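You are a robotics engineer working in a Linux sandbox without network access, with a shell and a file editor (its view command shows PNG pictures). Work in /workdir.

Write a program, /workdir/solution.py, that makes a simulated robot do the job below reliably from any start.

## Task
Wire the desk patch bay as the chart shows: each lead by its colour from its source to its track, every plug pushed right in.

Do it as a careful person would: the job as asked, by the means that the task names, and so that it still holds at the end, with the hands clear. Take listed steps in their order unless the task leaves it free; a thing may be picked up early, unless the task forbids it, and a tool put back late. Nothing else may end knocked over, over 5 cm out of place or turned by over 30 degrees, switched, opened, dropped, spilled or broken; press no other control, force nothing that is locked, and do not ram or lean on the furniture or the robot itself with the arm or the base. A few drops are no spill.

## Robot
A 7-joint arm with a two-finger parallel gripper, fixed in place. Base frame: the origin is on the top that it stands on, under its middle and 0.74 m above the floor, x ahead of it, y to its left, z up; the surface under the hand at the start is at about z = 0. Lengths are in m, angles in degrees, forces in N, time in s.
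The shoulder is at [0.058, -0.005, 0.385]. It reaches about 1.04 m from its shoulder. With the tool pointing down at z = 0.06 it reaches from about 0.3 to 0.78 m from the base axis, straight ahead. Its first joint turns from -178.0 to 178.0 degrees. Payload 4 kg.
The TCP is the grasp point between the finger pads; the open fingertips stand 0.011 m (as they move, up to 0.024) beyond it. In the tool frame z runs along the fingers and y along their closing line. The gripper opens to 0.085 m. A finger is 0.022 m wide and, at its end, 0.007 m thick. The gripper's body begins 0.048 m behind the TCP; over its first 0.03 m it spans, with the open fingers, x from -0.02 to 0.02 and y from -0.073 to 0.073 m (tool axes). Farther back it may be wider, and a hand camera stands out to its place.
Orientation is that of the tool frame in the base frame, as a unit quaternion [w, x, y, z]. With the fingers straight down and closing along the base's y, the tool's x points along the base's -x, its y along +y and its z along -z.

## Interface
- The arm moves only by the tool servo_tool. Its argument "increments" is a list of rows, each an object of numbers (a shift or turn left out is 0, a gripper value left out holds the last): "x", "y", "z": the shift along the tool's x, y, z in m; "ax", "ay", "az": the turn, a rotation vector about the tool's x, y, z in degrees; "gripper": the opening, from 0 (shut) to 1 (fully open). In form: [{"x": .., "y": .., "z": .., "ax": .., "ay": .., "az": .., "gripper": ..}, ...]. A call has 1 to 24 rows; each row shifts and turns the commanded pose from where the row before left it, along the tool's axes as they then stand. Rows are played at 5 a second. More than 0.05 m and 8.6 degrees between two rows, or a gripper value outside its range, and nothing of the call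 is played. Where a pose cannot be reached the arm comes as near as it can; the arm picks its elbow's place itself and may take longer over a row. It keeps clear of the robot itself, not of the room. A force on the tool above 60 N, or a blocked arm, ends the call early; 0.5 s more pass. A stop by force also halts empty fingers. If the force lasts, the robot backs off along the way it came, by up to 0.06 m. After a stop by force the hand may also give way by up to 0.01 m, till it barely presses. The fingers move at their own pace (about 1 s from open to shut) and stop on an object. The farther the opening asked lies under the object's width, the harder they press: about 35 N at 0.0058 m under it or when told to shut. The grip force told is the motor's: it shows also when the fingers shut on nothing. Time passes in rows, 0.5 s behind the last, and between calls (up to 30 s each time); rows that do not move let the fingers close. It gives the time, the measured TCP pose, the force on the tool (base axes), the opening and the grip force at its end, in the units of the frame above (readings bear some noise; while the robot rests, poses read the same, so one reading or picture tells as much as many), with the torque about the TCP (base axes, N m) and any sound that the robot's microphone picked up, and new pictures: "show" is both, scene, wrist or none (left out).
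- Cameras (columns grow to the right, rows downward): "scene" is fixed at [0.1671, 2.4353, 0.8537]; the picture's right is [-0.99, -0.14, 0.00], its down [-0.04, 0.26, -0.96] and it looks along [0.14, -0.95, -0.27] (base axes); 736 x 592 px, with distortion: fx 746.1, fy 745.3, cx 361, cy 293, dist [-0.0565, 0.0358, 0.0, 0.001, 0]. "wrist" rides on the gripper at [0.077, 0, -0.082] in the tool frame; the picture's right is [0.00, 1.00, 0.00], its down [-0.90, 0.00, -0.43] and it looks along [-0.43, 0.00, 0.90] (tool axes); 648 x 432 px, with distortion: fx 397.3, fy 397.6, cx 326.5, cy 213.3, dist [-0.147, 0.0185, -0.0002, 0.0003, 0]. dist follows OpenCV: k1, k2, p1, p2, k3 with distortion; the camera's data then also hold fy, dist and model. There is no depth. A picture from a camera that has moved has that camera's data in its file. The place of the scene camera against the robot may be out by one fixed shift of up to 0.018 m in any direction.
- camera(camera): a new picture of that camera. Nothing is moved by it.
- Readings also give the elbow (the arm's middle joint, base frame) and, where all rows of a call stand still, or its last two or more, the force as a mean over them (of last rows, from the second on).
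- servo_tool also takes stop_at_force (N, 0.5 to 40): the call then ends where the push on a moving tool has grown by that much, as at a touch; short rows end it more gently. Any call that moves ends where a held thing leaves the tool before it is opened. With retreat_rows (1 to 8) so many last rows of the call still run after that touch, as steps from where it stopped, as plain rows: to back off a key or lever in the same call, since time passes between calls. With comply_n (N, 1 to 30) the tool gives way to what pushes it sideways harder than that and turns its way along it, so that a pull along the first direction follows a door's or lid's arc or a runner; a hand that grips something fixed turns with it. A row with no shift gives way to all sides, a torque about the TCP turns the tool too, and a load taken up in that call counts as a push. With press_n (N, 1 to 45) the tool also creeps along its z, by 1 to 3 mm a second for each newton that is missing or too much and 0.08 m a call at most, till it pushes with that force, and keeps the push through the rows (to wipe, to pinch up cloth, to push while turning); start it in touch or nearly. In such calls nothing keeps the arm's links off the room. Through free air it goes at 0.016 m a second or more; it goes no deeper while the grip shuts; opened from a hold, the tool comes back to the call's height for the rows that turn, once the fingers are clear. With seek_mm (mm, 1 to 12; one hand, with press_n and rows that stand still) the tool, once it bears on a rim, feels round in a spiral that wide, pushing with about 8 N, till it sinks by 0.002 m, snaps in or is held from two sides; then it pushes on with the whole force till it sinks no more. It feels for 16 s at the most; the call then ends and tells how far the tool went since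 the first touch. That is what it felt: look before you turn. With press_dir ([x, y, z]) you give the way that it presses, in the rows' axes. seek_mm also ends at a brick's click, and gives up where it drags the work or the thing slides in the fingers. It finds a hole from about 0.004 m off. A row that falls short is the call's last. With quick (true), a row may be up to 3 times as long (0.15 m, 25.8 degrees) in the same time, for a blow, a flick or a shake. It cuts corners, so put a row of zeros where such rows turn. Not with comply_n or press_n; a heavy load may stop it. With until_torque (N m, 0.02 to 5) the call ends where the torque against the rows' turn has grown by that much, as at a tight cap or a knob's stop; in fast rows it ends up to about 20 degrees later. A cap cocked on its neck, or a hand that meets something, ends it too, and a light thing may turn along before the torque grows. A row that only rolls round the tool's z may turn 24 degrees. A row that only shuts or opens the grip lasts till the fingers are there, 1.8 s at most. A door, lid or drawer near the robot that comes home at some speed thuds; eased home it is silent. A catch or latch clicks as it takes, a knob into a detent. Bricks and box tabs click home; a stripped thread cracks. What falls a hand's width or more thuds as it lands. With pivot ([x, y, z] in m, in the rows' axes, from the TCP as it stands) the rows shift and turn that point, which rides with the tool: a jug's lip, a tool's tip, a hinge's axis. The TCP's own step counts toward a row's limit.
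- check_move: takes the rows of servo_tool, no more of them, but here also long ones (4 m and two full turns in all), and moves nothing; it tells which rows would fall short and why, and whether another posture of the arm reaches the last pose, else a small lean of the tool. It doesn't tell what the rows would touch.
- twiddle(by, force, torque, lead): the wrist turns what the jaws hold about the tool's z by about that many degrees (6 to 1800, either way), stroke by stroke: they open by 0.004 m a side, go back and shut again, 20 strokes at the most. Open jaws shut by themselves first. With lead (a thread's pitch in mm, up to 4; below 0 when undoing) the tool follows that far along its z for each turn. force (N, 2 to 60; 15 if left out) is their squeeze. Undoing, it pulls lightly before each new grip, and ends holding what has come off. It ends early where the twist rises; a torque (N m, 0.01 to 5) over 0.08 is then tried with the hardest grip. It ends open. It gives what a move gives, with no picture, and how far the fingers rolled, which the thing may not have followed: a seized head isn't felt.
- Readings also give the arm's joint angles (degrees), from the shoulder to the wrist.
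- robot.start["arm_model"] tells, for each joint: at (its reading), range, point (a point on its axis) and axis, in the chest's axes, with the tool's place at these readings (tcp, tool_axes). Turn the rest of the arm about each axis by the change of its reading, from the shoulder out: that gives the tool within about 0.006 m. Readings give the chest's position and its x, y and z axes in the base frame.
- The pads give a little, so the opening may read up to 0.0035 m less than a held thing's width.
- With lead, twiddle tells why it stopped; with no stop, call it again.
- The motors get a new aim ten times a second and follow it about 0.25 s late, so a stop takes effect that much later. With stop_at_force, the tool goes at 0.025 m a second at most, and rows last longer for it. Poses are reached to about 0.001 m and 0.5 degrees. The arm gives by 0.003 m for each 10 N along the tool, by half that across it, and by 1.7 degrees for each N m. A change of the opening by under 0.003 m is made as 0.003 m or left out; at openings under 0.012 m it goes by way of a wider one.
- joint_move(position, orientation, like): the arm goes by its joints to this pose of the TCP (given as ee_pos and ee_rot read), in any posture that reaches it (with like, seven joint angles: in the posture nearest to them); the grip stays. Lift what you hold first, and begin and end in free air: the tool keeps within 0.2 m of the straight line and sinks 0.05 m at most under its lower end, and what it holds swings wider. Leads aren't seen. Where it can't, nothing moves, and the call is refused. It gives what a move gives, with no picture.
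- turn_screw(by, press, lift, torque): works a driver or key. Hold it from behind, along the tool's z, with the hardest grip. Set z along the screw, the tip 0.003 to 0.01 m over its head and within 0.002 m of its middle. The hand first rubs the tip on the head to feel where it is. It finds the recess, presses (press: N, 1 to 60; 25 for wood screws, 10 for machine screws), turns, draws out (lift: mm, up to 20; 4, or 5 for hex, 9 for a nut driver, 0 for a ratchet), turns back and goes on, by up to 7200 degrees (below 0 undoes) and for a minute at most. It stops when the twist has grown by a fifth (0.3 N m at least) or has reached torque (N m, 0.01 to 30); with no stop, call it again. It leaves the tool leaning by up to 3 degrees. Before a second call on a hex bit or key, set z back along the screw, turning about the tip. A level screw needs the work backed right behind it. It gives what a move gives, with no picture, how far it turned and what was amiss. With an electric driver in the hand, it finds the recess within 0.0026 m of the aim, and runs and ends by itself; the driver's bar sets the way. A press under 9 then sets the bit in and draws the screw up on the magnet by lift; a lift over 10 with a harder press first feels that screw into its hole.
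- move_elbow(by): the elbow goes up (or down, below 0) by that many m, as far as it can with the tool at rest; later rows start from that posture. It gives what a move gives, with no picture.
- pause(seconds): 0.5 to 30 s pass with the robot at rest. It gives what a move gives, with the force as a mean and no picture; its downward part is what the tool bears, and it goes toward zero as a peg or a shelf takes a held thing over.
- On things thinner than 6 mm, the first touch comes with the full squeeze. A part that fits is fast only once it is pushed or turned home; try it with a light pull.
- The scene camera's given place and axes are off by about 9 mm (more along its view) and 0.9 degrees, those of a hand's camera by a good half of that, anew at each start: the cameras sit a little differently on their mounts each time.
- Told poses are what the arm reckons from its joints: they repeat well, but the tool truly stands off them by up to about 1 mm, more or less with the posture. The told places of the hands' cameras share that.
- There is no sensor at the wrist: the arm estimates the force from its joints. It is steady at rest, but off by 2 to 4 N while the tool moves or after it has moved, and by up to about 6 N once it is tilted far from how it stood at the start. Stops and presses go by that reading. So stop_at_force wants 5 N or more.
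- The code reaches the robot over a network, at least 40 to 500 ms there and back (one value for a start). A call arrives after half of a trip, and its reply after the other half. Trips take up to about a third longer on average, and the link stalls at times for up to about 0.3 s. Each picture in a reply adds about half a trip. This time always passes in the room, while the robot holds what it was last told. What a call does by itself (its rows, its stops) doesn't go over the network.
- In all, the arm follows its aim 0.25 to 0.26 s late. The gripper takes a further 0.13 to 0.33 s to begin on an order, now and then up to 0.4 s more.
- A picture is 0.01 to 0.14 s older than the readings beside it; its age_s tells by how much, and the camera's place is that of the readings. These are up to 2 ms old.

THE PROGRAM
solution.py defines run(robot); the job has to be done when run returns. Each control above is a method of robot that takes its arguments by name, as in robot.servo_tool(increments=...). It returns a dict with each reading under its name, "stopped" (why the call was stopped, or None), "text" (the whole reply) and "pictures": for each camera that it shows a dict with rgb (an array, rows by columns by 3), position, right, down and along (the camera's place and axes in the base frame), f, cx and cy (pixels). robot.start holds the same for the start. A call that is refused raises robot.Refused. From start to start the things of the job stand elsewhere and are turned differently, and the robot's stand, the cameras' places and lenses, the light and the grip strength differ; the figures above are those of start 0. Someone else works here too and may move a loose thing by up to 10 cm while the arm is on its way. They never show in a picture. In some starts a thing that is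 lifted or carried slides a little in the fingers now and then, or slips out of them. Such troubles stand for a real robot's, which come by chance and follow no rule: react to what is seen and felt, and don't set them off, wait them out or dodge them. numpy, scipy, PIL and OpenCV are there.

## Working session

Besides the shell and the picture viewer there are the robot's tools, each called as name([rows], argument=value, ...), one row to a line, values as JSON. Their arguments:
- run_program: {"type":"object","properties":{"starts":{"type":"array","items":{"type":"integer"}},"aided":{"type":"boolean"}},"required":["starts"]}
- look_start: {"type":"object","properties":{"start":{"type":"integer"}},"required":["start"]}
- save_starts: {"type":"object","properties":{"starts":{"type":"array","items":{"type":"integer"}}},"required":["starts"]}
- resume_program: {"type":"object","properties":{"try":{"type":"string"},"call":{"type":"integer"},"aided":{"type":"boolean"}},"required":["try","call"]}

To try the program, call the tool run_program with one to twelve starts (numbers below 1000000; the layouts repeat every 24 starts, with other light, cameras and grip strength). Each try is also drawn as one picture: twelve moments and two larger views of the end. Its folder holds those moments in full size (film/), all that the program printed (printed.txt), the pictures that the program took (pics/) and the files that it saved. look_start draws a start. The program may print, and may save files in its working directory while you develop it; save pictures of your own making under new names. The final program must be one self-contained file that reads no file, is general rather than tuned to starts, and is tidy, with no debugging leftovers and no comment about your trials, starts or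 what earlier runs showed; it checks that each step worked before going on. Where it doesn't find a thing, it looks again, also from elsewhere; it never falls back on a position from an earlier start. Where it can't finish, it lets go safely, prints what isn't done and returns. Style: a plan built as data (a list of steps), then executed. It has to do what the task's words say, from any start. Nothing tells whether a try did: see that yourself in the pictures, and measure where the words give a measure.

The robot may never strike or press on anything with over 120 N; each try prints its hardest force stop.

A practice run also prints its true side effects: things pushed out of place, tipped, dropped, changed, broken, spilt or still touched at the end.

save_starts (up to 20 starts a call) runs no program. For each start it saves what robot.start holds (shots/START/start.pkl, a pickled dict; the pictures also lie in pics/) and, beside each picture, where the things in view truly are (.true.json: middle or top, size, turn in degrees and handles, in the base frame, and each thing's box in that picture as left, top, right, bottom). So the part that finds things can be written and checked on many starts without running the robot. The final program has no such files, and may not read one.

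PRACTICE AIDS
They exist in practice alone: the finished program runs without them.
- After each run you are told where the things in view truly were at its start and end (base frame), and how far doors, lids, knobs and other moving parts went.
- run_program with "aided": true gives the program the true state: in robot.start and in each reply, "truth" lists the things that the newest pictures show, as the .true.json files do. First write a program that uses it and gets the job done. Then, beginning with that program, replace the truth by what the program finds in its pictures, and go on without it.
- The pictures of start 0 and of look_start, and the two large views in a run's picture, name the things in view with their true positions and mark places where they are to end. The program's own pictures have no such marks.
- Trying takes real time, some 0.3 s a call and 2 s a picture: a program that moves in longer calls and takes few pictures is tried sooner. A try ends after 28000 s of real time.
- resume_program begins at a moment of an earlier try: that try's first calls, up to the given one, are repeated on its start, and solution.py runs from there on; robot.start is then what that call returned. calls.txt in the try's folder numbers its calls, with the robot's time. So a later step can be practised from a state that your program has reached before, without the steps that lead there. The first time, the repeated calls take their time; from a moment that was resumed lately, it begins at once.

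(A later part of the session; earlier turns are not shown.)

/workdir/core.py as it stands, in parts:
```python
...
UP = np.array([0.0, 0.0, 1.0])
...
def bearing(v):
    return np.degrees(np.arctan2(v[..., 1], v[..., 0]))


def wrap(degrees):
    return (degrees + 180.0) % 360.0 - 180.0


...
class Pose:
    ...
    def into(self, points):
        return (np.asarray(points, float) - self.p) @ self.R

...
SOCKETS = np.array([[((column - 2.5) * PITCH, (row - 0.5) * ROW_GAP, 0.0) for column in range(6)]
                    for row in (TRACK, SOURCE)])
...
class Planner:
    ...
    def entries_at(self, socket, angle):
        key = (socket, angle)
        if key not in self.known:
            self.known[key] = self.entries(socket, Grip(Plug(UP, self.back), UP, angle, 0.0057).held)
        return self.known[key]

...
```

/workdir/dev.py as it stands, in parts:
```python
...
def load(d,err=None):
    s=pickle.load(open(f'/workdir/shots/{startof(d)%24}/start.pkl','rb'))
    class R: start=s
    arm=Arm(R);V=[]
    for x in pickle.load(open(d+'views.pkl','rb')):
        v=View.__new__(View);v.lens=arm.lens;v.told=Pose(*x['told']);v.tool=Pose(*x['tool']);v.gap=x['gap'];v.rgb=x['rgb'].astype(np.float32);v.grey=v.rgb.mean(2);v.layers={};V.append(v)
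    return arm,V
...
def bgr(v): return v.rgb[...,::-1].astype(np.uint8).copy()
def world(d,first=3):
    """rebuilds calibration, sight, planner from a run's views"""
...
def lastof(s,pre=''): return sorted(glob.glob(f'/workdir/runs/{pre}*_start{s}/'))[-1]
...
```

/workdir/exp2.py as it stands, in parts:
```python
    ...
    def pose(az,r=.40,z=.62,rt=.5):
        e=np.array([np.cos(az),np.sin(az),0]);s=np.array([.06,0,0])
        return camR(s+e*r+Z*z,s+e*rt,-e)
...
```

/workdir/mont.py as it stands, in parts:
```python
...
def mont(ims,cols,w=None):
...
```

```bash
cd /workdir; cat trace.py dev.py ev.sh lg.sh ed.py build.sh; ls runs | tail -20; ls runs/021_start1 runs/021_start0; tail -5 runs/021_start1/calls.txt
```

```text
# ---- development tracing
import pickle,time,traceback,functools
LOG=open('log.txt','w')
np.set_printoptions(precision=4,suppress=True,linewidth=170)
STATE={'t':0,'calls':0,'truth':[]}
def log(*a): print('%6.1f #%d'%(STATE['t'],STATE['calls']),*a,file=LOG,flush=True)
VIEWS=[]
def short(x):
    if isinstance(x,Plug): return 'Plug(%s %s %.2f)'%(np.round(x.middle,4),np.round(x.way,2),x.score)
    if isinstance(x,Grip): return 'Grip(%s a%d%s c%.1f %s)'%('cable' if x.radius<.004 else '',x.angle,'f'*x.flip,x.cost,short(x.plug))
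    if isinstance(x,Pose): return 'Pose(%s z%s)'%(np.round(x.p,3),np.round(x.R[:,2],2))
    if isinstance(x,View): return 'V%d'%VIEWS.index(x)
    if isinstance(x,(list,tuple)): return '['+', '.join(short(y) for y in x[:3])+(' ..%d'%len(x) if len(x)>3 else '')+']'
    if isinstance(x,np.ndarray): return str(np.round(x,3))
    if isinstance(x,float): return '%.4g'%x
    return str(x)[:80]
def hook(cls,name,after=None,before=True):
    f=getattr(cls,name)
    @functools.wraps(f)
    def g(self,*a,**k):
        if before: log('>',name,*map(short,a),k or '')
        t=time.process_time()
        try: r=f(self,*a,**k)
        except Halted as e:
            if not hasattr(e,'told'):
                e.told=1;log('!',name,e);dump()
            raise
        if after: after(self,r,a,time.process_time()-t)
        return r
    setattr(cls,name,g)
def pdir(t):
    s=np.sin(np.radians(t['tilt']));return heading(np.float64(t['yaw']-90))*s-UP*np.cos(np.radians(t['tilt']))
def err(p,colour):
    T=[t for t in STATE['truth'] if t['name']==colour+' plug']
    if not T: return ''
    t=min(T,key=lambda t:np.linalg.norm(p.at(.012)-t['centre']))
    return 'err %s tilt %d/%d'%(np.round((p.at(.012)-t['centre'])*1000,1),between(p.way,-UP),t['tilt'])
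def dump():
    j=STATE.get('job')
    if not j or not j.planner: return
    h=j.holding
    pickle.dump(dict(pose=(j.arm.pose.p,j.arm.pose.R),gap=j.arm.gap,angles=j.arm.angles,pegs=j.room.pegs,cords=j.room.cords,taken=j.planner.taken,nviews=len(VIEWS),wiring=j.wiring,
        holding=h and (h[0],h[1].held.middle,h[1].held.way)),open('state%d.pkl'%STATE['calls'],'wb'))
_init=Job.__init__
def __init(s,r): _init(s,r);STATE['job']=s
Job.__init__=__init
class Spy:
    def __init__(s,r): s.r=r;s.Refused=r.Refused;s.start=r.start
    def __getattr__(s,n):
        f=getattr(s.r,n)
        def g(**k):
            STATE['calls']+=1
            r=f(**k)
            STATE['t']=r.get('time_s',STATE['t']);STATE['reply']=r
            if r.get('truth'): STATE['truth']=r['truth']
            if r.get('stopped'): log('STOP',r['stopped'][:70],r['ee_pos'],r['wrist_force'])
            if r.get('sound'): log('SOUND',r['sound'])
            if n=='check_move' and 'every row is in reach' not in r['text']: log('check:',r['text'][:110].replace('\n',' '))
            if n=='joint_move': log('joint_move',r['joint angles'])
            return r
        return g
def _look(self,v,a,t): VIEWS.append(v);log('view',len(VIEWS)-1,np.round(v.camera.p,2))
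hook(Arm,'look',_look,False)
for n in ('first_end','second_end','fetch','take','insert','find_the_bay','read_the_chart','survey_the_table'): hook(Job,n)
hook(Job,'measure_the_bay',lambda s,r,a,t:log('bay',s.bay.p,bearing(s.bay.R[:,0]),s.arm.lens.mount.p,s.wiring))
hook(Job,'press',lambda s,r,a,t:log('pressed',a,s.arm.pose.p,s.arm.force,s.arm.gap),False)
hook(Job,'checked',lambda s,r,a,t:log('checked',short(r.plug),err(r.plug,a[0]) if r.radius>.004 else ''),False)
hook(Sight,'plugs',lambda s,r,a,t:log('plugs',a[1],[short(p)+err(p,a[1]) for p in r]),False)
HELD=[]
def _held(s,r,a,t):
    c=s.holding[0];w=r.moved(s.arm.pose);log('in hand',short(r),s.arm.gap,err(w,c))
    HELD.append((len(VIEWS)-1,c,r.middle,r.way,[t for t in STATE['truth'] if t['name']==c+' plug']))
hook(Job,'measure_held',_held,False)
_sp=stands_proud
def stands_proud(v,m):
    r=_sp(v,m);T=[t for t in STATE['truth'] if t['name'].endswith('plug') and np.linalg.norm(flat(t['centre']-m))<.01]
    log('proud %.1f'%(r*1000),[t['centre'][2] for t in T]);return r
hook(Planner,'to_second',lambda s,r,a,t:log('to second',[(round(float(x[0]),1),x[1].angle,round(wrap(bearing(x[2])-bearing(s.bay.R[:,0])))) for x in r],'%.1fs'%t),False)
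hook(Room,'travel',lambda s,r,a,t:r or log('travel failed',short(a[0])),False)
hook(Planner,'rests',lambda s,r,a,t:log('rests',[(round(float(c),1),round(wrap(bearing(p.way)-bearing(-s.back)))) for c,p in r],'%.1fs'%t),False)
hook(Planner,'lanes',lambda s,r,a,t:log('lanes',len(r),short(r[:1]),'%.1fs'%t),False)
hook(Planner,'any_grips',lambda s,r,a,t:log('any grips',len(a[1]),short(r),'%.1fs'%t),False)
hook(Sight,'cable',lambda s,r,a,t:CORDS.append((a[1],r,[VIEWS.index(v) for v in a[0]])),False)
CORDS=[]
_run=run
def run(robot):
    try: _run(Spy(robot))
    except Exception: log(traceback.format_exc()[-300:])
    finally:
        pickle.dump((CORDS,HELD),open('cords.pkl','wb'))
        pickle.dump([dict(told=(v.told.p,v.told.R),tool=(v.tool.p,v.tool.R),gap=v.gap,rgb=v.rgb.astype(np.uint8)) for v in VIEWS],open('views.pkl','wb'))
from core import *
import pickle,glob,os,time
from mont import mont
np.set_printoptions(precision=4,suppress=True,linewidth=170)
def lastrun(k=-1): return sorted(glob.glob('/workdir/runs/*/'))[k]
def startof(d): return int(d.rstrip('/').split('start')[-1].split('_')[0])
def load(d,err=None):
    s=pickle.load(open(f'/workdir/shots/{startof(d)%24}/start.pkl','rb'))
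    class R: start=s
    arm=Arm(R);V=[]
    for x in pickle.load(open(d+'views.pkl','rb')):
        v=View.__new__(View);v.lens=arm.lens;v.told=Pose(*x['told']);v.tool=Pose(*x['tool']);v.gap=x['gap'];v.rgb=x['rgb'].astype(np.float32);v.grey=v.rgb.mean(2);v.layers={};V.append(v)
    return arm,V
def tri(vs,px):
    A=np.zeros((3,3));b=np.zeros(3)
    for v,p in zip(vs,px):
        r=unit(v.rays(np.array(p,float)));M=np.eye(3)-np.outer(r,r);A+=M;b+=M@v.camera.p
    return np.linalg.solve(A,b)
def bgr(v): return v.rgb[...,::-1].astype(np.uint8).copy()
def world(d,first=3):
    """rebuilds calibration, sight, planner from a run's views"""
    arm,V=load(d)
    import re
    L=open(d+'log.txt').read()
    idx=lambda name:int(re.search(r'view (\d+)',L[L.index('> '+name):]).group(1))
    a,b=idx('measure_the_bay'),idx('survey_the_table')
    fr=[f for f in map(find_bay,V[:a]) if f][0]
    fr=facing_front(calibrate(arm.lens,V[:a],fr)[0],V[:a])
    ch=find_chart(V[a-1],fr);grey=table_grey(V[:a],fr)
    fr,n=calibrate(arm.lens,V[a:b],fr)
    room=Room(arm);room.solids.update(chart_solids(ch[0]),**bay_solids(fr))
    sight=Sight(fr,room.solids,grey)
    return arm,V,room,sight,Planner(room,sight)
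def lastof(s,pre=''): return sorted(glob.glob(f'/workdir/runs/{pre}*_start{s}/'))[-1]
def state(d,n):
    arm,V,room,sight,pl=world(d)
    S=pickle.load(open(d+'state%d.pkl'%n,'rb'))
    arm.pose=Pose(*S['pose']);arm.gap=S['gap'];arm.angles=S['angles'];room.pegs=S['pegs'];room.cords=S['cords'];pl.taken=S['taken']
    return arm,V[:S['nviews']],room,sight,pl,S
#!/bin/bash
# events only
for s in "$@"; do f=$(ls -d runs/*_start$s/log.txt | tail -1); echo == $f
grep -E '> (first_end|second_end|fetch|put_|mend|check)|^ *[0-9.]+ #[0-9]+ (!|STOP|SOUND)|Error|line [0-9]' $f | sed -E 's/\[Plug.*//' | awk '{k=$3 $4; m=$0; sub(/^[^!]*! [a-z_]+ /,"",m); if($3=="!" && m==last) next; last=m; print}' | cut -c1-${W:-130}; done
#!/bin/bash
# usage: lg.sh [start] -> condensed log of the last run of that start
f=$(ls -d runs/*_start${1:-*}/log.txt | tail -1); echo $f
grep -v ' view ' $f | awk '/survey_the_table/{s=1} /first_end/{s=0} !s' | cut -c1-${W:-200}
def sub(f,a,b,n=1):
    f='/workdir/src/'+f;s=open(f).read();assert a in s,(f,a);open(f,'w').write(s.replace(a,b,n))
def span(f,a,b,new):
    f='/workdir/src/'+f;s=open(f).read();i=s.index(a);j=s.index(b,i) if b else len(s);open(f,'w').write(s[:i]+new+s[j:])
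#!/bin/bash
# usage: build.sh [extra files]  -> solution.py
cat src/[a-y]_*.py > core.py
cat core.py "$@" > solution.py
python3 -m py_compile solution.py
016_start7
016_start8
017_start1
018_start1
019_start0
019_start1
019_start10
019_start11
019_start2
019_start3
019_start4
019_start5
019_start6
019_start7
019_start8
019_start9
020_start0
020_start1
021_start0
021_start1
runs/021_start0:
calls.txt
cords.pkl
film
film.png
log.txt
pics
printed.txt
solution.py
state139.pkl
state154.pkl
state195.pkl
state575.pkl
state641.pkl
state693.pkl
state766.pkl
views.pkl

runs/021_start1:
calls.txt
cords.pkl
film
film.png
log.txt
pics
printed.txt
solution.py
state257.pkl
state276.pkl
state328.pkl
state543.pkl
state553.pkl
state779.pkl
state807.pkl
views.pkl
803 1441.5 s servo_tool
804 1442.9 s servo_tool
805 1443.9 s servo_tool
806 1445.3 s servo_tool
807 1446.4 s servo_tool
```

```bash
cd /workdir; ./ev.sh 1 0; tail -30 runs/021_start1/log.txt | cut -c1-220; ls -la runs/021_start1/*.pkl
```

```text
== runs/021_start1/log.txt
  57.6 #37 > first_end orange 
 141.8 #92 > second_end orange 
 216.8 #142 > first_end white 
 247.9 #156 > fetch white 
 415.7 #251 > second_end white 
 425.0 #257 ! second_end the second white plug can't be gripped
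 430.2 #261 > second_end white 
 457.1 #276 ! checked the white lead is not where it was
 462.0 #280 > first_end blue 
 475.3 #289 > fetch blue 
 563.7 #328 ! take the fingers came down on something
 568.7 #332 > first_end blue 
 665.8 #392 > second_end blue 
 842.6 #474 > first_end green 
 972.3 #537 > second_end green 
 984.4 #543 ! second_end the second green plug can't be gripped
 990.0 #547 > second_end green 
 997.5 #553 ! second_end the second green plug can't be gripped
1002.8 #557 > first_end yellow 
1015.7 #566 > fetch yellow 
1161.2 #640 > second_end yellow 
1254.0 #699 > first_end red 
1330.0 #735 STOP stopped in row 4: the force on the tool changed by as much as was aske [0.5345, -0.1721, 0.1064] [-0.8, 2.8, 2.4]
1333.3 #736 STOP stopped in row 10: it sank and bears again, or is held from two sides; [0.5345, -0.1731, 0.0884] [-1.3, 2.4, 3.9]
1390.8 #779 ! insert the plug did not go home
1395.7 #783 > first_end red 
1441.5 #807 STOP stopped in row 5: the held thing left the tool; the commanded pose is  [0.3822, -0.1243, 0.3978] [-0.2, -0.1, 0.7
1441.5 #807 ! travel a move was stopped: stopped in row 5: the held thing left the tool; the commanded pose is now the measured on
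== runs/021_start0/log.txt
  69.9 #44 > first_end red 
  81.9 #53 > fetch red 
 191.1 #124 > second_end red 
 214.4 #139 ! take the fingers came down on something
 219.3 #143 > second_end red 
 233.7 #154 ! checked the red lead is not where it was
 238.5 #158 > first_end yellow 
 280.1 #195 ! first_end there is no way to track 1
 284.6 #199 > first_end yellow 
 397.6 #265 > second_end yellow 
 468.0 #296 STOP stopped in row 4: the force on the tool changed by as much as was aske [0.5331, -0.2586, 0.0981] [0.5, 2.2, -2.0]
 472.7 #297 STOP stopped in row 10: it sank and bears again, or is held from two sides; [0.5339, -0.2577, 0.079] [1.1, 1.0, -2.4]
 550.1 #358 > first_end green 
 563.2 #367 > fetch green 
 690.3 #439 > second_end green 
 736.7 #464 STOP stopped in row 4: the force on the tool changed by as much as was aske [0.4914, -0.2566, 0.1023] [2.1, 1.2, -3.3]
 741.2 #465 STOP stopped in row 10: it sank and bears again, or is held from two sides; [0.4918, -0.257, 0.0868] [0.4, 1.3, -1.0]
 772.5 #489 > first_end blue 
 925.4 #575 ! insert the plug did not go home
 929.2 #579 > first_end blue 
1006.4 #617 STOP stopped in row 3: the force on the tool changed by as much as was aske [0.5509, -0.1592, 0.1212] [3.6, 3.7, 1.5]
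1013.3 #618 STOP stopped in row 10: it sank and bears again, or is held from two sides; [0.5549, -0.1558, 0.1138] [0.5, 2.1, 3.9]
1025.4 #628 STOP stopped in row 3: the force on the tool changed by as much as was aske [0.5507, -0.1507, 0.109] [1.0, 2.9, 2.9]
1032.6 #629 STOP stopped in row 10: it sank and bears again, or is held from two sides; [0.5537, -0.1497, 0.102] [0.4, 2.8, 2.5]
1042.1 #639 STOP stopped in row 3: the force on the tool changed by as much as was aske [0.5504, -0.1485, 0.1123] [-0.6, 0.6, 1.7]
1049.5 #640 STOP stopped in row 10: it sank and bears again, or is held from two sides; [0.5547, -0.15, 0.1019] [-1.1, 2.1, 3.1]
1050.7 #641 ! insert the blue plug did not find its socket
1053.5 #643 STOP stopped in row 3: the arm was blocked (hand on something outside); the [0.5452, -0.1407, 0.1162] [-0.5, 1.3, 0.4]
1055.9 #645 > first_end white 
1080.3 #661 > fetch white 
1148.7 #693 ! checked the white lead is not where it was
1153.7 #697 > first_end white 
1260.8 #751 > second_end white 
1301.9 #766 ! checked the white lead is not where it was
1306.9 #770 > second_end white 
1378.2 #817 > first_end orange 
1445.4 #851 STOP stopped in row 4: the force on the tool changed by as much as was aske [0.4599, -0.1575, 0.0988] [1.9, 1.6, 2.4]
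1451.0 #852 STOP stopped in row 10: it sank and bears again, or is held from two sides; [0.4593, -0.1559, 0.079] [0.9, 2.3, 4.5]
1483.5 #876 > second_end orange 
1351.0 #749 pressed (np.float64(20.4),) [ 0.5403 -0.1647  0.1048] [-3.4  3.7 20.9] 0.0079
1354.4 #751 pressed (np.float64(32.4),) [ 0.5398 -0.1643  0.1041] [-4.4  3.6 33.2] 0.0084
1358.3 #755 view 146 [ 0.47 -0.25  0.09]
1358.3 #755 proud 5.4 [0.057]
1365.1 #760 pressed (np.float64(25.7),) [ 0.5401 -0.1649  0.1044] [-6.5  2.8 26.2] 0.0084
1368.6 #762 pressed (np.float64(42.7),) [ 0.5395 -0.1644  0.1028] [-4.5  2.9 43.8] 0.0084
1374.5 #767 view 147 [ 0.47 -0.25  0.09]
1374.5 #767 proud 4.8 [0.056]
1381.1 #772 pressed (np.float64(30.2),) [ 0.5404 -0.1641  0.1033] [-4.3  2.9 29.9] 0.0088
1384.5 #774 pressed (np.float64(44.2),) [ 0.5401 -0.1641  0.1031] [-6.   2.  45.1] 0.0088
1390.8 #779 view 148 [ 0.47 -0.25  0.09]
1390.8 #779 proud 4.6 [0.056]
1390.8 #779 ! insert the plug did not go home
1395.7 #783 > first_end red 
1399.8 #786 view 149 [ 0.33 -0.49  0.5 ]
1404.3 #789 view 150 [ 0.25 -0.29  0.32]
1404.3 #789 plugs red ['Plug([ 0.5645 -0.1417  0.0526] [-0.81 -0.42 -0.42] 0.81)err [ 7.9  7.2 -8.5] tilt 65/1', 'Plug([ 0.4844 -0.0082  0.0082] [-0.57 -0.61  0.54] 0.51)err [ 24.5  24.4 -16.3] tilt 122/34']
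1408.7 #792 view 151 [ 0.48 -0.16  0.38]
1408.7 #792 plugs red ['Plug([ 0.4566 -0.0414  0.0416] [-0.62  0.07 -0.78] 0.60)err [-3.8 -0.6  1.2] tilt 38/34', 'Plug([ 0.5649 -0.1416  0.0525] [-0.79 -0.45 -0.41] 0.57)err [ 8.4  7.  -8.5] tilt 65/1']
1408.7 #792 rests [(1.1, -10), (1.2, -20), (1.2, 0), (1.4, -30), (1.6, -40), (1.7, 10), (2.4, 20), (2.5, -50), (3.2, 30), (4.0, 40), (6.2, 50)] 1.4s
1408.7 #792 > take red Grip( a45 c0.4 Plug([ 0.4566 -0.0414  0.0416] [-0.62  0.07 -0.78] 0.60)) [V150, V151] [Pose([ 0.457 -0.03   0.122] z[-0.06 -0.45 -0.89]), Pose([ 0.457 -0.03   0.39 ] z[-0. -0. -1.]), Pose([ 0.441 -
1408.7 #793 check: would fall short: row 4, 5, 6, 7, 8, 9, 10, 11, 12, 13, 14, 15, 16, 17, 18 (row 4: joint 1, 3, 7 at its end (1
1425.8 #797 view 152 [0.38 0.09 0.16]
1425.8 #797 checked Plug([ 0.4591 -0.0399  0.0405] [-0.56  0.11 -0.82] 0.75) err [-0.6  1.4 -0.4] tilt 34/34
1428.2 #799 view 153 [0.39 0.06 0.12]
1428.2 #799 checked Plug([ 0.4579 -0.0382  0.0421] [-0.6   0.19 -0.78] 0.94) err [-2.3  4.   1.7] tilt 38/34
1434.0 #804 view 154 [0.41 0.05 0.18]
1434.0 #804 in hand Plug([-0.0061  0.0003  0.0254] [ 0.66 -0.02  0.75] 4.59) 0.0141 err [ 0.1  0.3 -0.8] tilt 36/35
1441.5 #807 STOP stopped in row 5: the held thing left the tool; the commanded pose is  [0.3822, -0.1243, 0.3978] [-0.2, -0.1, 0.7]
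1441.5 #807 ! travel a move was stopped: stopped in row 5: the held thing left the tool; the commanded pose is now the measured one
-rw-r--r-- 1 agent agent   170682 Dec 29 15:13 runs/021_start1/cords.pkl
-rw-r--r-- 1 agent agent   103383 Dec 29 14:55 runs/021_start1/state257.pkl
-rw-r--r-- 1 agent agent   103383 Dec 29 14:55 runs/021_start1/state276.pkl
-rw-r--r-- 1 agent agent   103383 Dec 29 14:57 runs/021_start1/state328.pkl
-rw-r--r-- 1 agent agent   116028 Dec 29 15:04 runs/021_start1/state543.pkl
-rw-r--r-- 1 agent agent   116028 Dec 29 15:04 runs/021_start1/state553.pkl
-rw-r--r-- 1 agent agent   127579 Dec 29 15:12 runs/021_start1/state779.pkl
-rw-r--r-- 1 agent agent   127690 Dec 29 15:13 runs/021_start1/state807.pkl
-rw-r--r-- 1 agent agent 44530601 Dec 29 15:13 runs/021_start1/views.pkl
```

View /workdir/runs/021_start1/film.png

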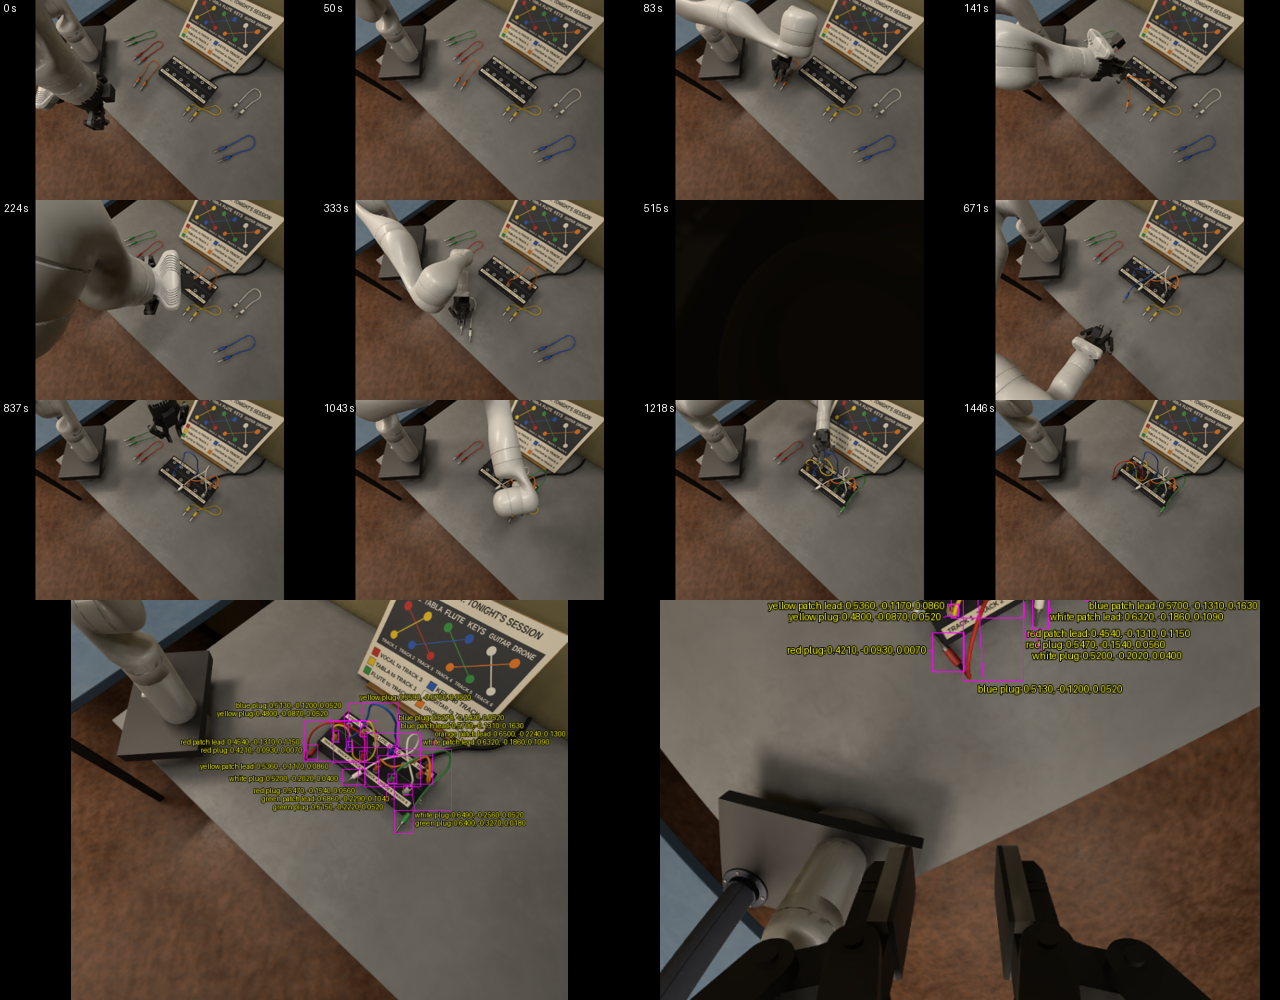

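```bash
cd /workdir; ls runs/021_start1/pics | tail -24 | head -12; grep -n -E 'proud|pressed|> insert' runs/021_start1/log.txt | cut -c1-150 | sed -n 1,200p | awk '{$1="";print}' | cut -c1-120 | tail -75
```

```text
790_wrist.json
790_wrist.png
792_wrist.json
792_wrist.png
805_wrist.json
805_wrist.png
816_wrist.json
816_wrist.png
829_wrist.json
829_wrist.png
841_wrist.json
841_wrist.png
 106.8 #63 > insert [0, 3] [-0.57 -0.821 0. ]
 115.5 #70 pressed (np.float64(13.7),) [ 0.5941 -0.1701 0.0888] [-3.6 -1.7 13. ] 0.0132
 118.9 #72 pressed (np.float64(22.7),) [ 0.594 -0.1701 0.0773] [-6.2 -0.8 22.9] 0.0132
 123.0 #76 proud -0.4 []
 179.9 #112 > insert [1, 5] [ 0.091 -0.996 0. ]
 188.5 #119 pressed (np.float64(15.8),) [ 0.6925 -0.1889 0.0766] [-1.8 0.2 10.3] 0.0132
 191.9 #121 pressed (np.float64(24.8),) [ 0.6926 -0.1893 0.0708] [-7. 1.8 24.7] 0.0132
 196.9 #126 proud -0.4 []
 357.0 #205 > insert [0, 5] [0.255 0.967 0. ]
 370.6 #216 pressed (np.float64(14.6),) [ 0.6434 -0.2762 0.1034] [-3.3 3.9 14.6] 0.0128
 374.1 #218 pressed (np.float64(23.6),) [ 0.6435 -0.2762 0.1031] [-3. 4.5 23.8] 0.0132
 378.6 #223 proud 21.2 [0.072]
 385.9 #228 pressed (np.float64(18.0),) [ 0.6478 -0.2624 0.1146] [-4.6 0.9 18.9] 0.0079
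 389.4 #230 pressed (np.float64(30.0),) [ 0.6473 -0.2628 0.1034] [-6.9 1. 30.6] 0.0079
 394.5 #235 proud 0.6 [0.052]
 630.2 #364 > insert [0, 1] [ 0.426 -0.905 0. ]
 639.0 #371 pressed (np.float64(14.4),) [ 0.5047 -0.1015 0.0895] [-3.7 1.2 14. ] 0.0128
 642.5 #373 pressed (np.float64(23.4),) [ 0.5051 -0.1019 0.0779] [-3.1 -0.5 19.5] 0.0128
 645.9 #376 proud 0.0 [0.052]
 790.8 #433 > insert [1, 3] [-0.255 -0.967 0. ]
 799.4 #440 pressed (np.float64(14.9),) [ 0.6332 -0.1237 0.0892] [-6.8 -0.6 14.6] 0.0128
 802.9 #442 pressed (np.float64(23.9),) [ 0.6329 -0.1238 0.0864] [-6.7 -2.3 24.4] 0.0128
 807.8 #447 proud 10.2 [0.062]
 814.8 #452 pressed (np.float64(16.0),) [ 0.6322 -0.1292 0.1111] [-5.6 -1. 16.8] 0.0084
 818.3 #454 pressed (np.float64(28.0),) [ 0.6319 -0.1291 0.1006] [-6.6 0.4 28. ] 0.0084
 822.4 #458 proud -0.2 [0.052]
 932.0 #507 > insert [0, 4] [0.817 0.577 0. ]
 940.7 #514 pressed (np.float64(17.5),) [ 0.5975 -0.2343 0.0741] [-6. 2.8 11.5] 0.0128
 944.1 #516 pressed (np.float64(26.5),) [ 0.5975 -0.2348 0.07 ] [-8.5 3.5 26.1] 0.0132
 949.1 #521 proud 0.4 [0.052]
 #611 > insert [0, 0] [ 0.426 -0.905 0. ]
 #618 pressed (np.float64(13.0),) [ 0.4701 -0.0665 0.0836] [-4. 0.2 9.9] 0.0132
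 #620 pressed (np.float64(22.0),) [ 0.4697 -0.0671 0.0737] [-0.2 -0.9 21.2] 0.0132
 #624 proud -0.2 [0.052]
 #659 > insert [1, 1] [-0.083 -0.997 0. ]
 #666 pressed (np.float64(13.2),) [ 0.5598 -0.0561 0.0903] [-1.9 -1. 12.8] 0.0128
 #668 pressed (np.float64(22.2),) [ 0.5596 -0.0563 0.0878] [-2.1 -2.5 23. ] 0.0128
 #672 proud 10.6 [0.062]
 #677 pressed (np.float64(18.0),) [ 0.5611 -0.0563 0.1093] [-0.9 -1.3 18.1] 0.0079
 #679 pressed (np.float64(30.0),) [ 0.5608 -0.056 0.0984] [-4.6 -0.8 29.9] 0.0084
 #683 proud 0.0 [0.052]
 #728 > insert [0, 2] [0.57 0.821 0. ]
 #736 pressed (10,) [ 0.5345 -0.1731 0.0884] [-1.3 2.4 3.9] 0.0128
 #738 pressed (np.float64(15.3),) [ 0.5347 -0.1733 0.0879] [-3.1 2.1 15.1] 0.0128
 #740 pressed (np.float64(24.3),) [ 0.5351 -0.1725 0.0799] [-2.7 4.2 23.7] 0.0128
 #744 proud 6.0 [0.057]
 #749 pressed (np.float64(20.4),) [ 0.5403 -0.1647 0.1048] [-3.4 3.7 20.9] 0.0079
 #751 pressed (np.float64(32.4),) [ 0.5398 -0.1643 0.1041] [-4.4 3.6 33.2] 0.0084
 #755 proud 5.4 [0.057]
 #760 pressed (np.float64(25.7),) [ 0.5401 -0.1649 0.1044] [-6.5 2.8 26.2] 0.0084
 #762 pressed (np.float64(42.7),) [ 0.5395 -0.1644 0.1028] [-4.5 2.9 43.8] 0.0084
 #767 proud 4.8 [0.056]
 #772 pressed (np.float64(30.2),) [ 0.5404 -0.1641 0.1033] [-4.3 2.9 29.9] 0.0088
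 #774 pressed (np.float64(44.2),) [ 0.5401 -0.1641 0.1031] [-6. 2. 45.1] 0.0088
 #779 proud 4.6 [0.056]
```

```bash
cd /workdir; cat mont.py; grep -n -E 'proud|pressed|> insert|view' runs/021_start0/log.txt | awk '$2>830 && $2<930' | awk '{$1="";print}' | cut -c1-120
```

```text
import cv2,sys,numpy as np
def mont(ims,cols,w=None):
    ims=[cv2.imread(i) if isinstance(i,str) else i for i in ims]
    if w: ims=[cv2.resize(i,(w,int(i.shape[0]*w/i.shape[1])),interpolation=cv2.INTER_AREA) for i in ims]
    H=max(i.shape[0] for i in ims);W=max(i.shape[1] for i in ims)
    rows=(len(ims)+cols-1)//cols
    o=np.zeros((rows*H,cols*W,3),np.uint8)
    for k,i in enumerate(ims):
        r,c=divmod(k,cols);o[r*H:r*H+i.shape[0],c*W:c*W+i.shape[1]]=i
    return o
if __name__=='__main__':
    cv2.imwrite(sys.argv[1],mont(sys.argv[4:],int(sys.argv[2]),int(sys.argv[3]) or None))
 839.5 #519 > insert [0, 1] [-1. 0. 0.]
 840.4 #520 view 107 [ 0.67 -0.18 0.23]
 842.4 #522 view 108 [ 0.67 -0.17 0.22]
 844.3 #524 view 109 [ 0.67 -0.17 0.22]
 866.6 #529 pressed (10,) [ 0.563 -0.1763 0.1041] [0.9 1.9 3.6] 0.0127
 870.0 #531 pressed (np.float64(15.1),) [ 0.5635 -0.1764 0.1037] [ 0. 2.5 14.9] 0.0127
 873.4 #533 pressed (np.float64(24.1),) [ 0.5649 -0.1763 0.0905] [ 5.4 0.3 11.9] 0.0127
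 877.7 #538 view 110 [ 0.68 -0.17 0.13]
 877.7 #538 proud 12.0 [0.064]
 884.9 #543 pressed (np.float64(19.4),) [ 0.5653 -0.1763 0.0949] [-1.4 0.9 19.1] 0.0132
 888.3 #545 pressed (np.float64(31.4),) [ 0.5658 -0.1767 0.0714] [-3.4 -2.4 29. ] 0.0127
 894.1 #551 view 111 [ 0.68 -0.17 0.12]
 894.1 #551 proud 9.8 [0.062]
 901.3 #556 pressed (np.float64(24.7),) [ 0.5647 -0.1767 0.0715] [-3.4 -1.6 22.4] 0.0127
 904.7 #558 pressed (np.float64(41.7),) [ 0.5646 -0.1767 0.0713] [-6.8 -1. 40.8] 0.0127
 909.8 #563 view 112 [ 0.68 -0.17 0.11]
 909.8 #563 proud 4.8 [0.057]
 917.2 #568 pressed (np.float64(30.7),) [ 0.563 -0.1768 0.0715] [-5.5 -6.2 31.5] 0.0127
 920.6 #570 pressed (np.float64(44.7),) [ 0.5629 -0.1769 0.0714] [-4.6 -3.3 44.7] 0.0127
 925.4 #575 view 113 [ 0.67 -0.17 0.11]
 925.4 #575 proud 4.0 [0.056]
```

```bash
cd /workdir; ls runs/021_start1/pics | grep png | tail -18; cat > t11.py <<'E'
from dev import *
d=lastof(0,'021');arm,V=load(d)
cv2.imwrite('v/a.png',mont([bgr(V[i]) for i in (109,110,111,113)],2))
E
python3 t11.py
```

```text
762_wrist.png
765_wrist.png
768_wrist.png
776_wrist.png
778_wrist.png
783_wrist.png
790_wrist.png
792_wrist.png
805_wrist.png
816_wrist.png
829_wrist.png
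841_wrist.png
848_wrist.png
851_wrist.png
854_wrist.png
859_wrist.png
861_wrist.png
867_wrist.png
```

View /workdir/v/a.png

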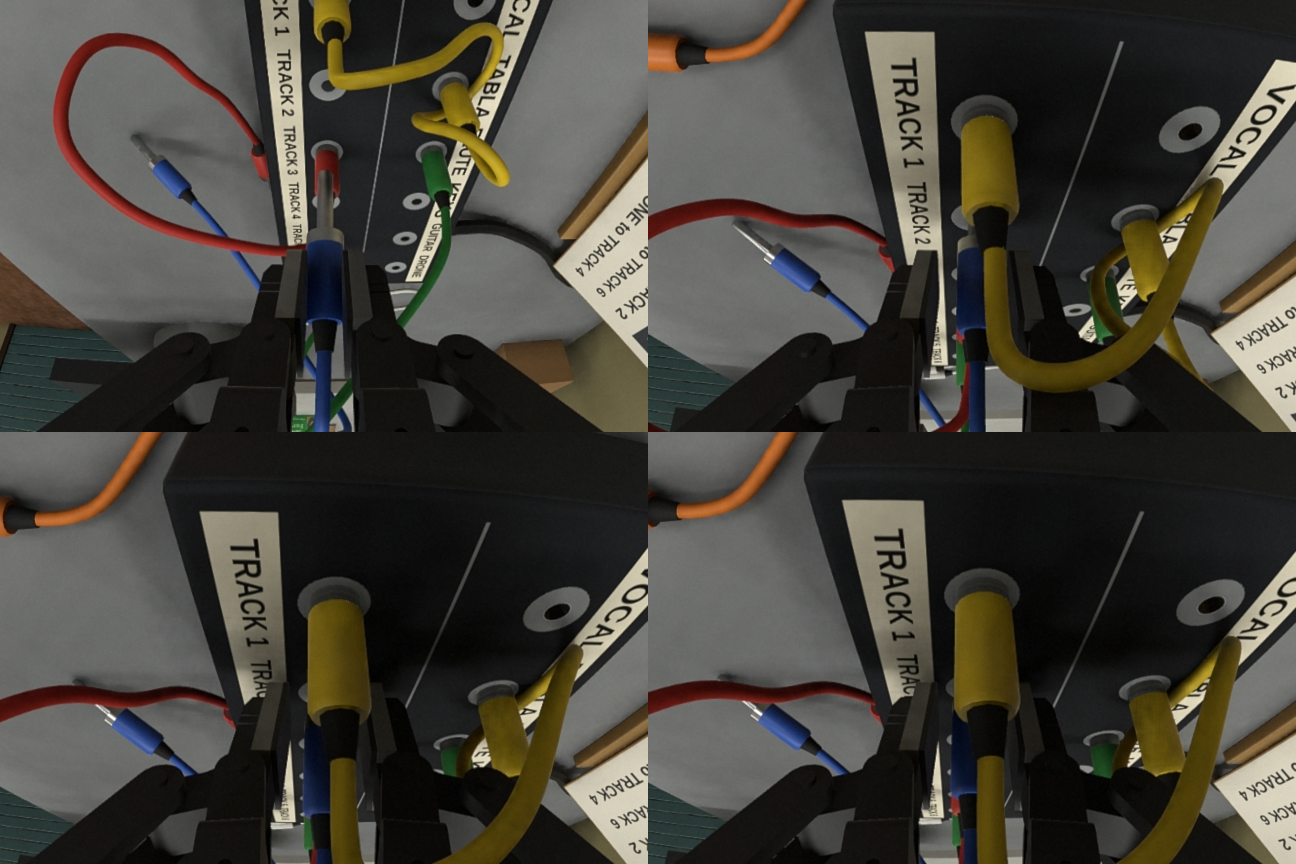

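```bash
cd /workdir; cd runs/021_start1/pics; python3 ../../../mont.py ../../../v/a.png 2 0 792_wrist.png 805_wrist.png 816_wrist.png 841_wrist.png
```

```text
(no output)
```

View /workdir/v/a.png

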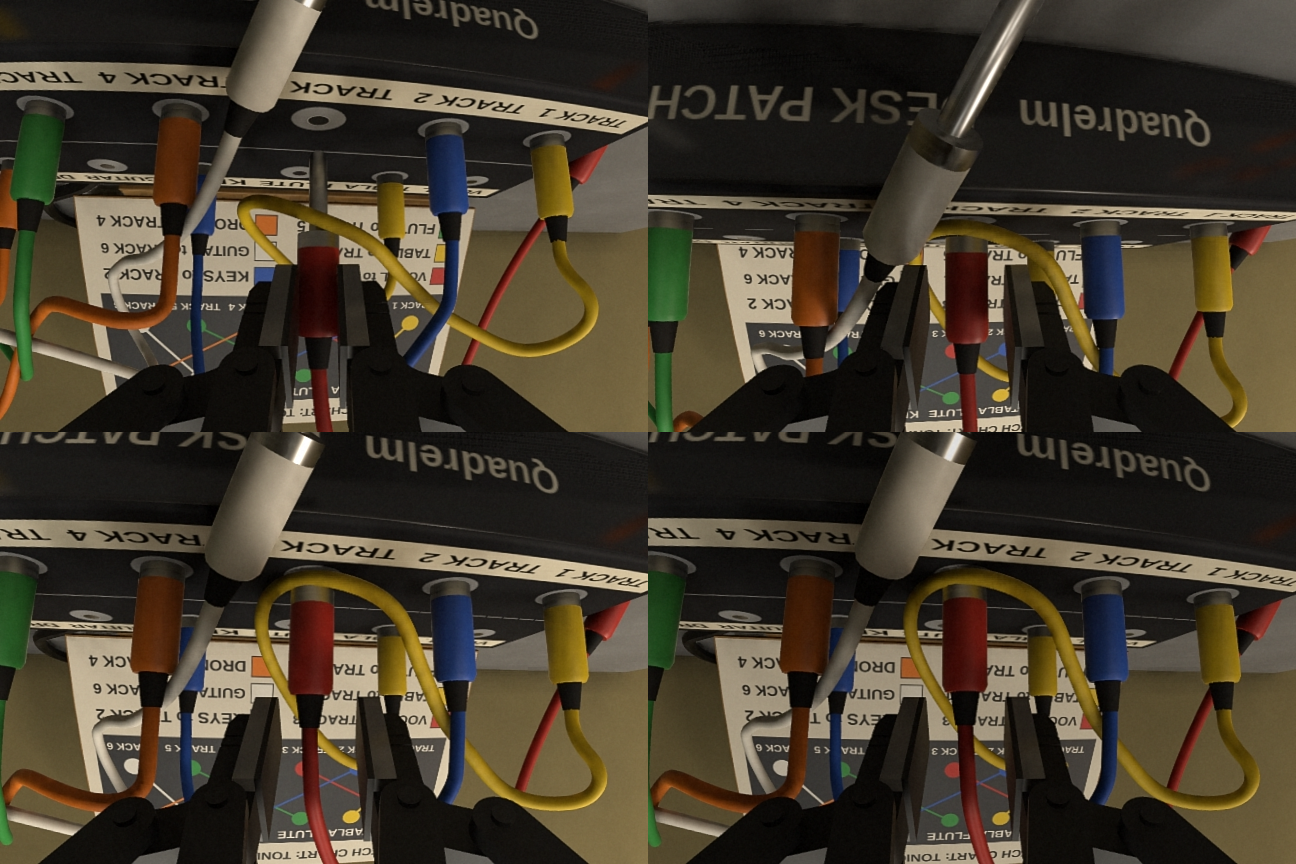

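```bash
cd /workdir; for d in runs/019_start* runs/021_start*; do echo $d $(stat -c '%y' $d/solution.py | cut -c12-19) $(stat -c '%y' $d/log.txt | cut -c12-19) $(stat -c '%y' $d/film.png | cut -c12-19); done; cat t8.py | head -30; python3 -c "import mujoco" ; nproc; free -m
```

```text
runs/019_start0 14:10:21 14:11:58 00:00:00
runs/019_start1 14:10:20 14:11:51 00:00:00
runs/019_start10 14:10:42 14:12:24 00:00:00
runs/019_start11 14:10:20 14:12:27 00:00:00
runs/019_start2 14:10:20 14:12:10 00:00:00
runs/019_start3 14:10:31 14:12:11 00:00:00
runs/019_start4 14:10:30 14:12:13 00:00:00
runs/019_start5 14:10:44 14:12:21 00:00:00
runs/019_start6 14:10:44 14:12:38 00:00:00
runs/019_start7 14:10:43 14:12:35 00:00:00
runs/019_start8 14:10:31 14:12:50 00:00:00
runs/019_start9 14:10:29 14:12:23 00:00:00
runs/021_start0 14:47:08 15:22:10 00:00:00
runs/021_start1 14:47:08 15:13:05 00:00:00
from dev import *
import sys
for s in map(int,sys.argv[1:]):
    d=lastof(s,'019')
    arm,V,room,sight,pl=world(d)
    F=pickle.load(open(d+'found.pkl','rb'))
    out=[];t0=time.time()
    for c in COLOURS:
        P=[Plug(*x) for x in F[c][0]];vs=[V[i] for i in F[c][1]]
        G=[g for p in P for g in pl.plug_grips(p,vs)]
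        if G: continue
        pl.map_table(V[3:],c)
        G=pl.any_grips(P,sight.pieces(vs,c,P),vs)
        t=c[0]+':'
        if G: g=G[0];t+='%s a%d c%.1f n%d L%d'%('C' if g.radius<.004 else 'P',g.angle,g.cost,len(G),len(pl.lanes(g,(0,2))))
        out.append(t)
    print(s,' | '.join(out),'%.0fs'%(time.time()-t0))
2
               total        used        free      shared  buff/cache   available
Mem:            3984         360        3610          13         234        3624
Swap:              0           0           0
```

```bash
cd /workdir; cat > t12.py <<'E'
from dev import *
for s in range(12):
    d=lastof(s,'019');arm,V,room,sight,pl=world(d)
    sh=pl.bay.into(arm.joints.shoulder);side=-np.sign(sh[0])
    print('start',s,'robot',sh[:2].round(2),'chart',pl.bay.into(room.solids['easel'].pose.p)[:2].round(2))
    for row in (0,1):
      for a in (35,45,55):
        out=[]
        for c in range(6):
            room.pegs={k:pl.bay.out(SOCKETS[k])+UP*np.array([[0.005],[0.018],[0.03],[0.043]]) for k in [(0,i) for i in range(6)]+[(1,i) for i in range(6) if row and (i-c)*side>0] if k!=(row,c)}
            pl.known.clear()
            e=[(round(wrap(bearing(f)-bearing(-pl.back))*side),cc) for cc,f in pl.entries_at((row,c),a)]
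            e=sorted(x for x,cc in e if abs(x)<=90 and cc<2.5)
            out.append('%d..%d(%d)'%(e[0],e[-1],len(e)) if e else '-')
        print('  ',row,a,' '.join('%-13s'%o for o in out[::int(side)]))
    del V
E
python3 t12.py
```

```text
start 0 robot [ 0.42 -0.21] chart [-0.03  0.32]
   0 35 -20..70(10)   -20..20(5)    -20..90(6)    -90..20(6)    -20..20(5)    -20..20(5)   
   0 45 -10..70(9)    -10..10(3)    -10..10(3)    -10..10(3)    -10..10(3)    -10..10(3)   
   0 55 -10..70(9)    -10..10(3)    -10..10(3)    -10..10(3)    -10..10(3)    0..10(2)     
   1 35 -20..90(12)   -20..90(12)   -20..90(12)   -90..90(13)   -20..90(12)   -10..90(11)  
   1 45 -10..90(11)   -10..90(11)   -10..90(11)   -10..90(11)   -10..90(11)   0..90(10)    
   1 55 30..80(6)     30..80(6)     40..50(2)     40..50(2)     40..50(2)     40..50(2)    
start 1 robot [-0.48 -0.27] chart [-0.03  0.32]
   0 35 -20..90(12)   -20..90(6)    -20..90(6)    -20..20(5)    0..20(3)      10..20(2)    
   0 45 -10..90(11)   -10..90(4)    -10..90(4)    -10..10(3)    10..10(1)     -            
   0 55 -10..80(10)   -10..90(4)    0..10(2)      0..10(2)      10..10(1)     -            
   1 35 -20..90(12)   -20..90(12)   -20..90(12)   0..90(10)     10..90(9)     20..90(8)    
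   1 45 -10..90(11)   -10..90(11)   0..90(10)     10..90(9)     20..90(8)     30..90(7)    
   1 55 30..90(7)     40..80(5)     40..50(2)     40..50(2)     40..50(2)     40..50(2)    
start 2 robot [-0.38 -0.26] chart [-0.03  0.32]
   0 35 -20..80(11)   -20..90(6)    -20..90(6)    -90..20(6)    -90..20(6)    -20..20(5)   
   0 45 -10..80(10)   -10..10(3)    -10..90(4)    -90..10(4)    -10..10(3)    -10..10(3)   
   0 55 -10..80(10)   -10..10(3)    -10..10(3)    -10..10(3)    0..10(2)      0..10(2)     
   1 35 -20..90(12)   -20..90(12)   -20..90(12)   -90..90(13)   -20..90(12)   0..90(10)    
   1 45 -10..90(11)   -10..90(11)   -10..90(11)   -10..90(11)   0..90(10)     10..90(9)    
   1 55 30..90(7)     40..80(5)     40..50(2)     40..50(2)     40..50(2)     40..50(2)    
start 3 robot [-0.38 -0.27] chart [-0.03  0.32]
   0 35 -20..80(11)   -20..90(6)    -20..90(6)    -90..20(6)    -90..20(6)    -20..20(5)   
   0 45 -10..80(10)   -10..10(3)    -10..90(4)    -90..10(4)    -10..10(3)    -10..10(3)   
   0 55 -10..80(10)   -10..10(3)    -10..10(3)    -10..10(3)    0..10(2)      0..10(2)     
   1 35 -20..90(12)   -20..90(12)   -20..90(12)   -90..90(13)   -20..90(12)   0..90(10)    
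   1 45 -10..90(11)   -10..90(11)   -10..90(11)   -10..90(11)   0..90(10)     10..90(9)    
   1 55 30..90(7)     40..80(5)     40..50(2)     40..50(2)     40..50(2)     40..50(2)    
start 4 robot [ 0.39 -0.27] chart [-0.03  0.32]
   0 35 -20..80(11)   -20..90(6)    -20..90(6)    -90..20(6)    -90..20(6)    -20..20(5)   
   0 45 -10..80(10)   -10..90(4)    -10..90(4)    -90..10(4)    -10..10(3)    0..10(2)     
   0 55 -10..80(10)   -10..10(3)    -10..10(3)    -10..10(3)    0..10(2)      10..10(1)    
   1 35 -20..90(12)   -20..90(12)   -20..90(12)   -90..90(13)   -10..90(11)   0..90(10)    
   1 45 -10..90(11)   -10..90(11)   -10..90(11)   -10..90(11)   0..90(10)     10..90(9)    
   1 55 30..90(7)     30..80(6)     40..50(2)     40..50(2)     40..50(2)     40..50(2)    
start 5 robot [ 0.44 -0.27] chart [-0.03  0.32]
   0 35 -20..90(12)   -20..90(6)    -20..90(6)    -90..20(6)    -20..20(5)    0..20(3)     
   0 45 -10..90(11)   -10..90(4)    -10..90(4)    -10..10(3)    0..10(2)      10..10(1)    
   0 55 -10..80(10)   -10..10(3)    -10..10(3)    0..10(2)      10..10(1)     -            
   1 35 -20..90(12)   -20..90(12)   -20..90(12)   -10..90(11)   0..90(10)     10..90(9)    
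   1 45 -10..90(11)   -10..90(11)   -10..90(11)   0..90(10)     10..90(9)     20..90(8)    
   1 55 30..90(7)     30..80(6)     40..50(2)     40..50(2)     40..50(2)     40..50(2)    
start 6 robot [ 0.47 -0.16] chart [-0.03  0.32]
   0 35 -20..70(10)   -20..20(5)    -20..90(6)    -90..20(6)    -20..20(5)    -10..20(4)   
   0 45 -10..60(8)    -10..10(3)    -10..10(3)    -10..10(3)    -10..10(3)    0..10(2)     
   0 55 -10..60(8)    -10..10(3)    -10..10(3)    -10..10(3)    -10..10(3)    0..10(2)     
   1 35 -20..80(11)   -20..90(12)   -20..90(12)   -20..90(12)   -20..90(12)   0..90(10)    
   1 45 -10..80(10)   -10..90(11)   -10..90(11)   -10..90(11)   0..90(10)     10..90(9)    
   1 55 30..70(5)     30..80(6)     40..50(2)     40..50(2)     40..50(2)     40..50(2)    
start 7 robot [ 0.44 -0.17] chart [-0.03  0.32]
   0 35 -20..60(9)    -20..20(5)    -20..90(6)    -90..20(6)    -20..20(5)    -20..20(5)   
   0 45 -10..60(8)    -10..10(3)    -10..10(3)    -10..10(3)    -10..10(3)    -10..10(3)   
   0 55 -10..60(8)    -10..10(3)    -10..10(3)    -10..10(3)    -10..10(3)    0..10(2)     
   1 35 -20..80(11)   -20..90(12)   -20..90(12)   -90..90(13)   -20..90(12)   -10..90(11)  
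   1 45 -10..80(10)   -10..80(10)   -10..90(11)   -10..90(11)   -10..90(11)   0..90(10)    
   1 55 30..70(5)     30..80(6)     40..50(2)     40..50(2)     40..50(2)     40..50(2)    
start 8 robot [ 0.34 -0.27] chart [-0.03  0.32]
   0 35 -20..80(11)   -20..20(5)    -20..90(6)    -90..20(6)    -90..20(6)    -90..20(9)   
   0 45 -10..80(10)   -10..10(3)    -10..90(4)    -90..10(4)    -90..10(4)    -10..10(3)   
   0 55 -10..80(10)   -10..10(3)    -10..10(3)    -10..10(3)    -10..10(3)    0..10(2)     
   1 35 -20..90(12)   -20..90(12)   -20..90(12)   -90..90(13)   -90..90(13)   -20..90(12)  
   1 45 -10..90(11)   -10..90(11)   -10..90(11)   -90..90(12)   -10..90(11)   0..90(10)    
   1 55 30..90(7)     30..80(6)     40..50(2)     40..50(2)     40..50(2)     40..50(2)    
start 9 robot [-0.38 -0.27] chart [-0.03  0.32]
   0 35 -20..80(11)   -20..90(6)    -20..90(6)    -90..20(6)    -90..20(6)    -20..20(5)   
   0 45 -10..80(10)   -10..10(3)    -10..90(4)    -90..10(4)    -10..10(3)    -10..10(3)   
   0 55 -10..80(10)   -10..10(3)    -10..10(3)    -10..10(3)    0..10(2)      0..10(2)     
   1 35 -20..90(12)   -20..90(12)   -20..90(12)   -90..90(13)   -90..90(13)   0..90(10)    
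   1 45 -10..90(11)   -10..90(11)   -10..90(11)   -10..90(11)   0..90(10)     10..90(9)    
   1 55 30..90(7)     40..80(5)     40..50(2)     40..50(2)     40..50(2)     40..50(2)    
start 10 robot [-0.41 -0.26] chart [-0.03  0.32]
   0 35 -20..80(11)   -20..90(6)    -20..90(6)    -90..20(6)    -20..20(5)    -10..20(4)   
   0 45 -10..80(10)   -10..90(4)    -10..90(4)    -10..10(3)    -10..10(3)    0..10(2)     
   0 55 -10..80(10)   -10..10(3)    -10..10(3)    -10..10(3)    0..10(2)      10..10(1)    
   1 35 -20..90(12)   -20..90(12)   -20..90(12)   -90..90(13)   -10..90(11)   10..90(9)    
   1 45 -10..90(11)   -10..90(11)   -10..90(11)   0..90(10)     0..90(10)     10..90(9)    
   1 55 30..90(7)     40..80(5)     40..50(2)     40..50(2)     40..50(2)     40..50(2)    
start 11 robot [ 0.18 -0.25] chart [-0.03  0.32]
   0 35 -20..90(12)   -20..20(5)    -20..20(5)    -90..20(6)    -90..20(6)    -90..20(12)  
   0 45 -10..90(11)   -10..90(4)    -10..10(3)    -90..10(4)    -90..10(4)    -90..10(11)  
   0 55 -10..90(11)   -10..90(4)    -10..10(3)    -10..10(3)    -90..10(4)    -90..10(11)  
   1 35 -20..90(12)   -20..90(12)   -20..90(12)   -90..90(13)   -90..90(13)   -90..90(19)  
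   1 45 -10..90(11)   -10..90(11)   -10..90(11)   -90..90(12)   -90..90(12)   -90..90(19)  
   1 55 30..90(7)     30..80(6)     40..50(2)     40..50(2)     40..50(2)     -90..50(4)   
```

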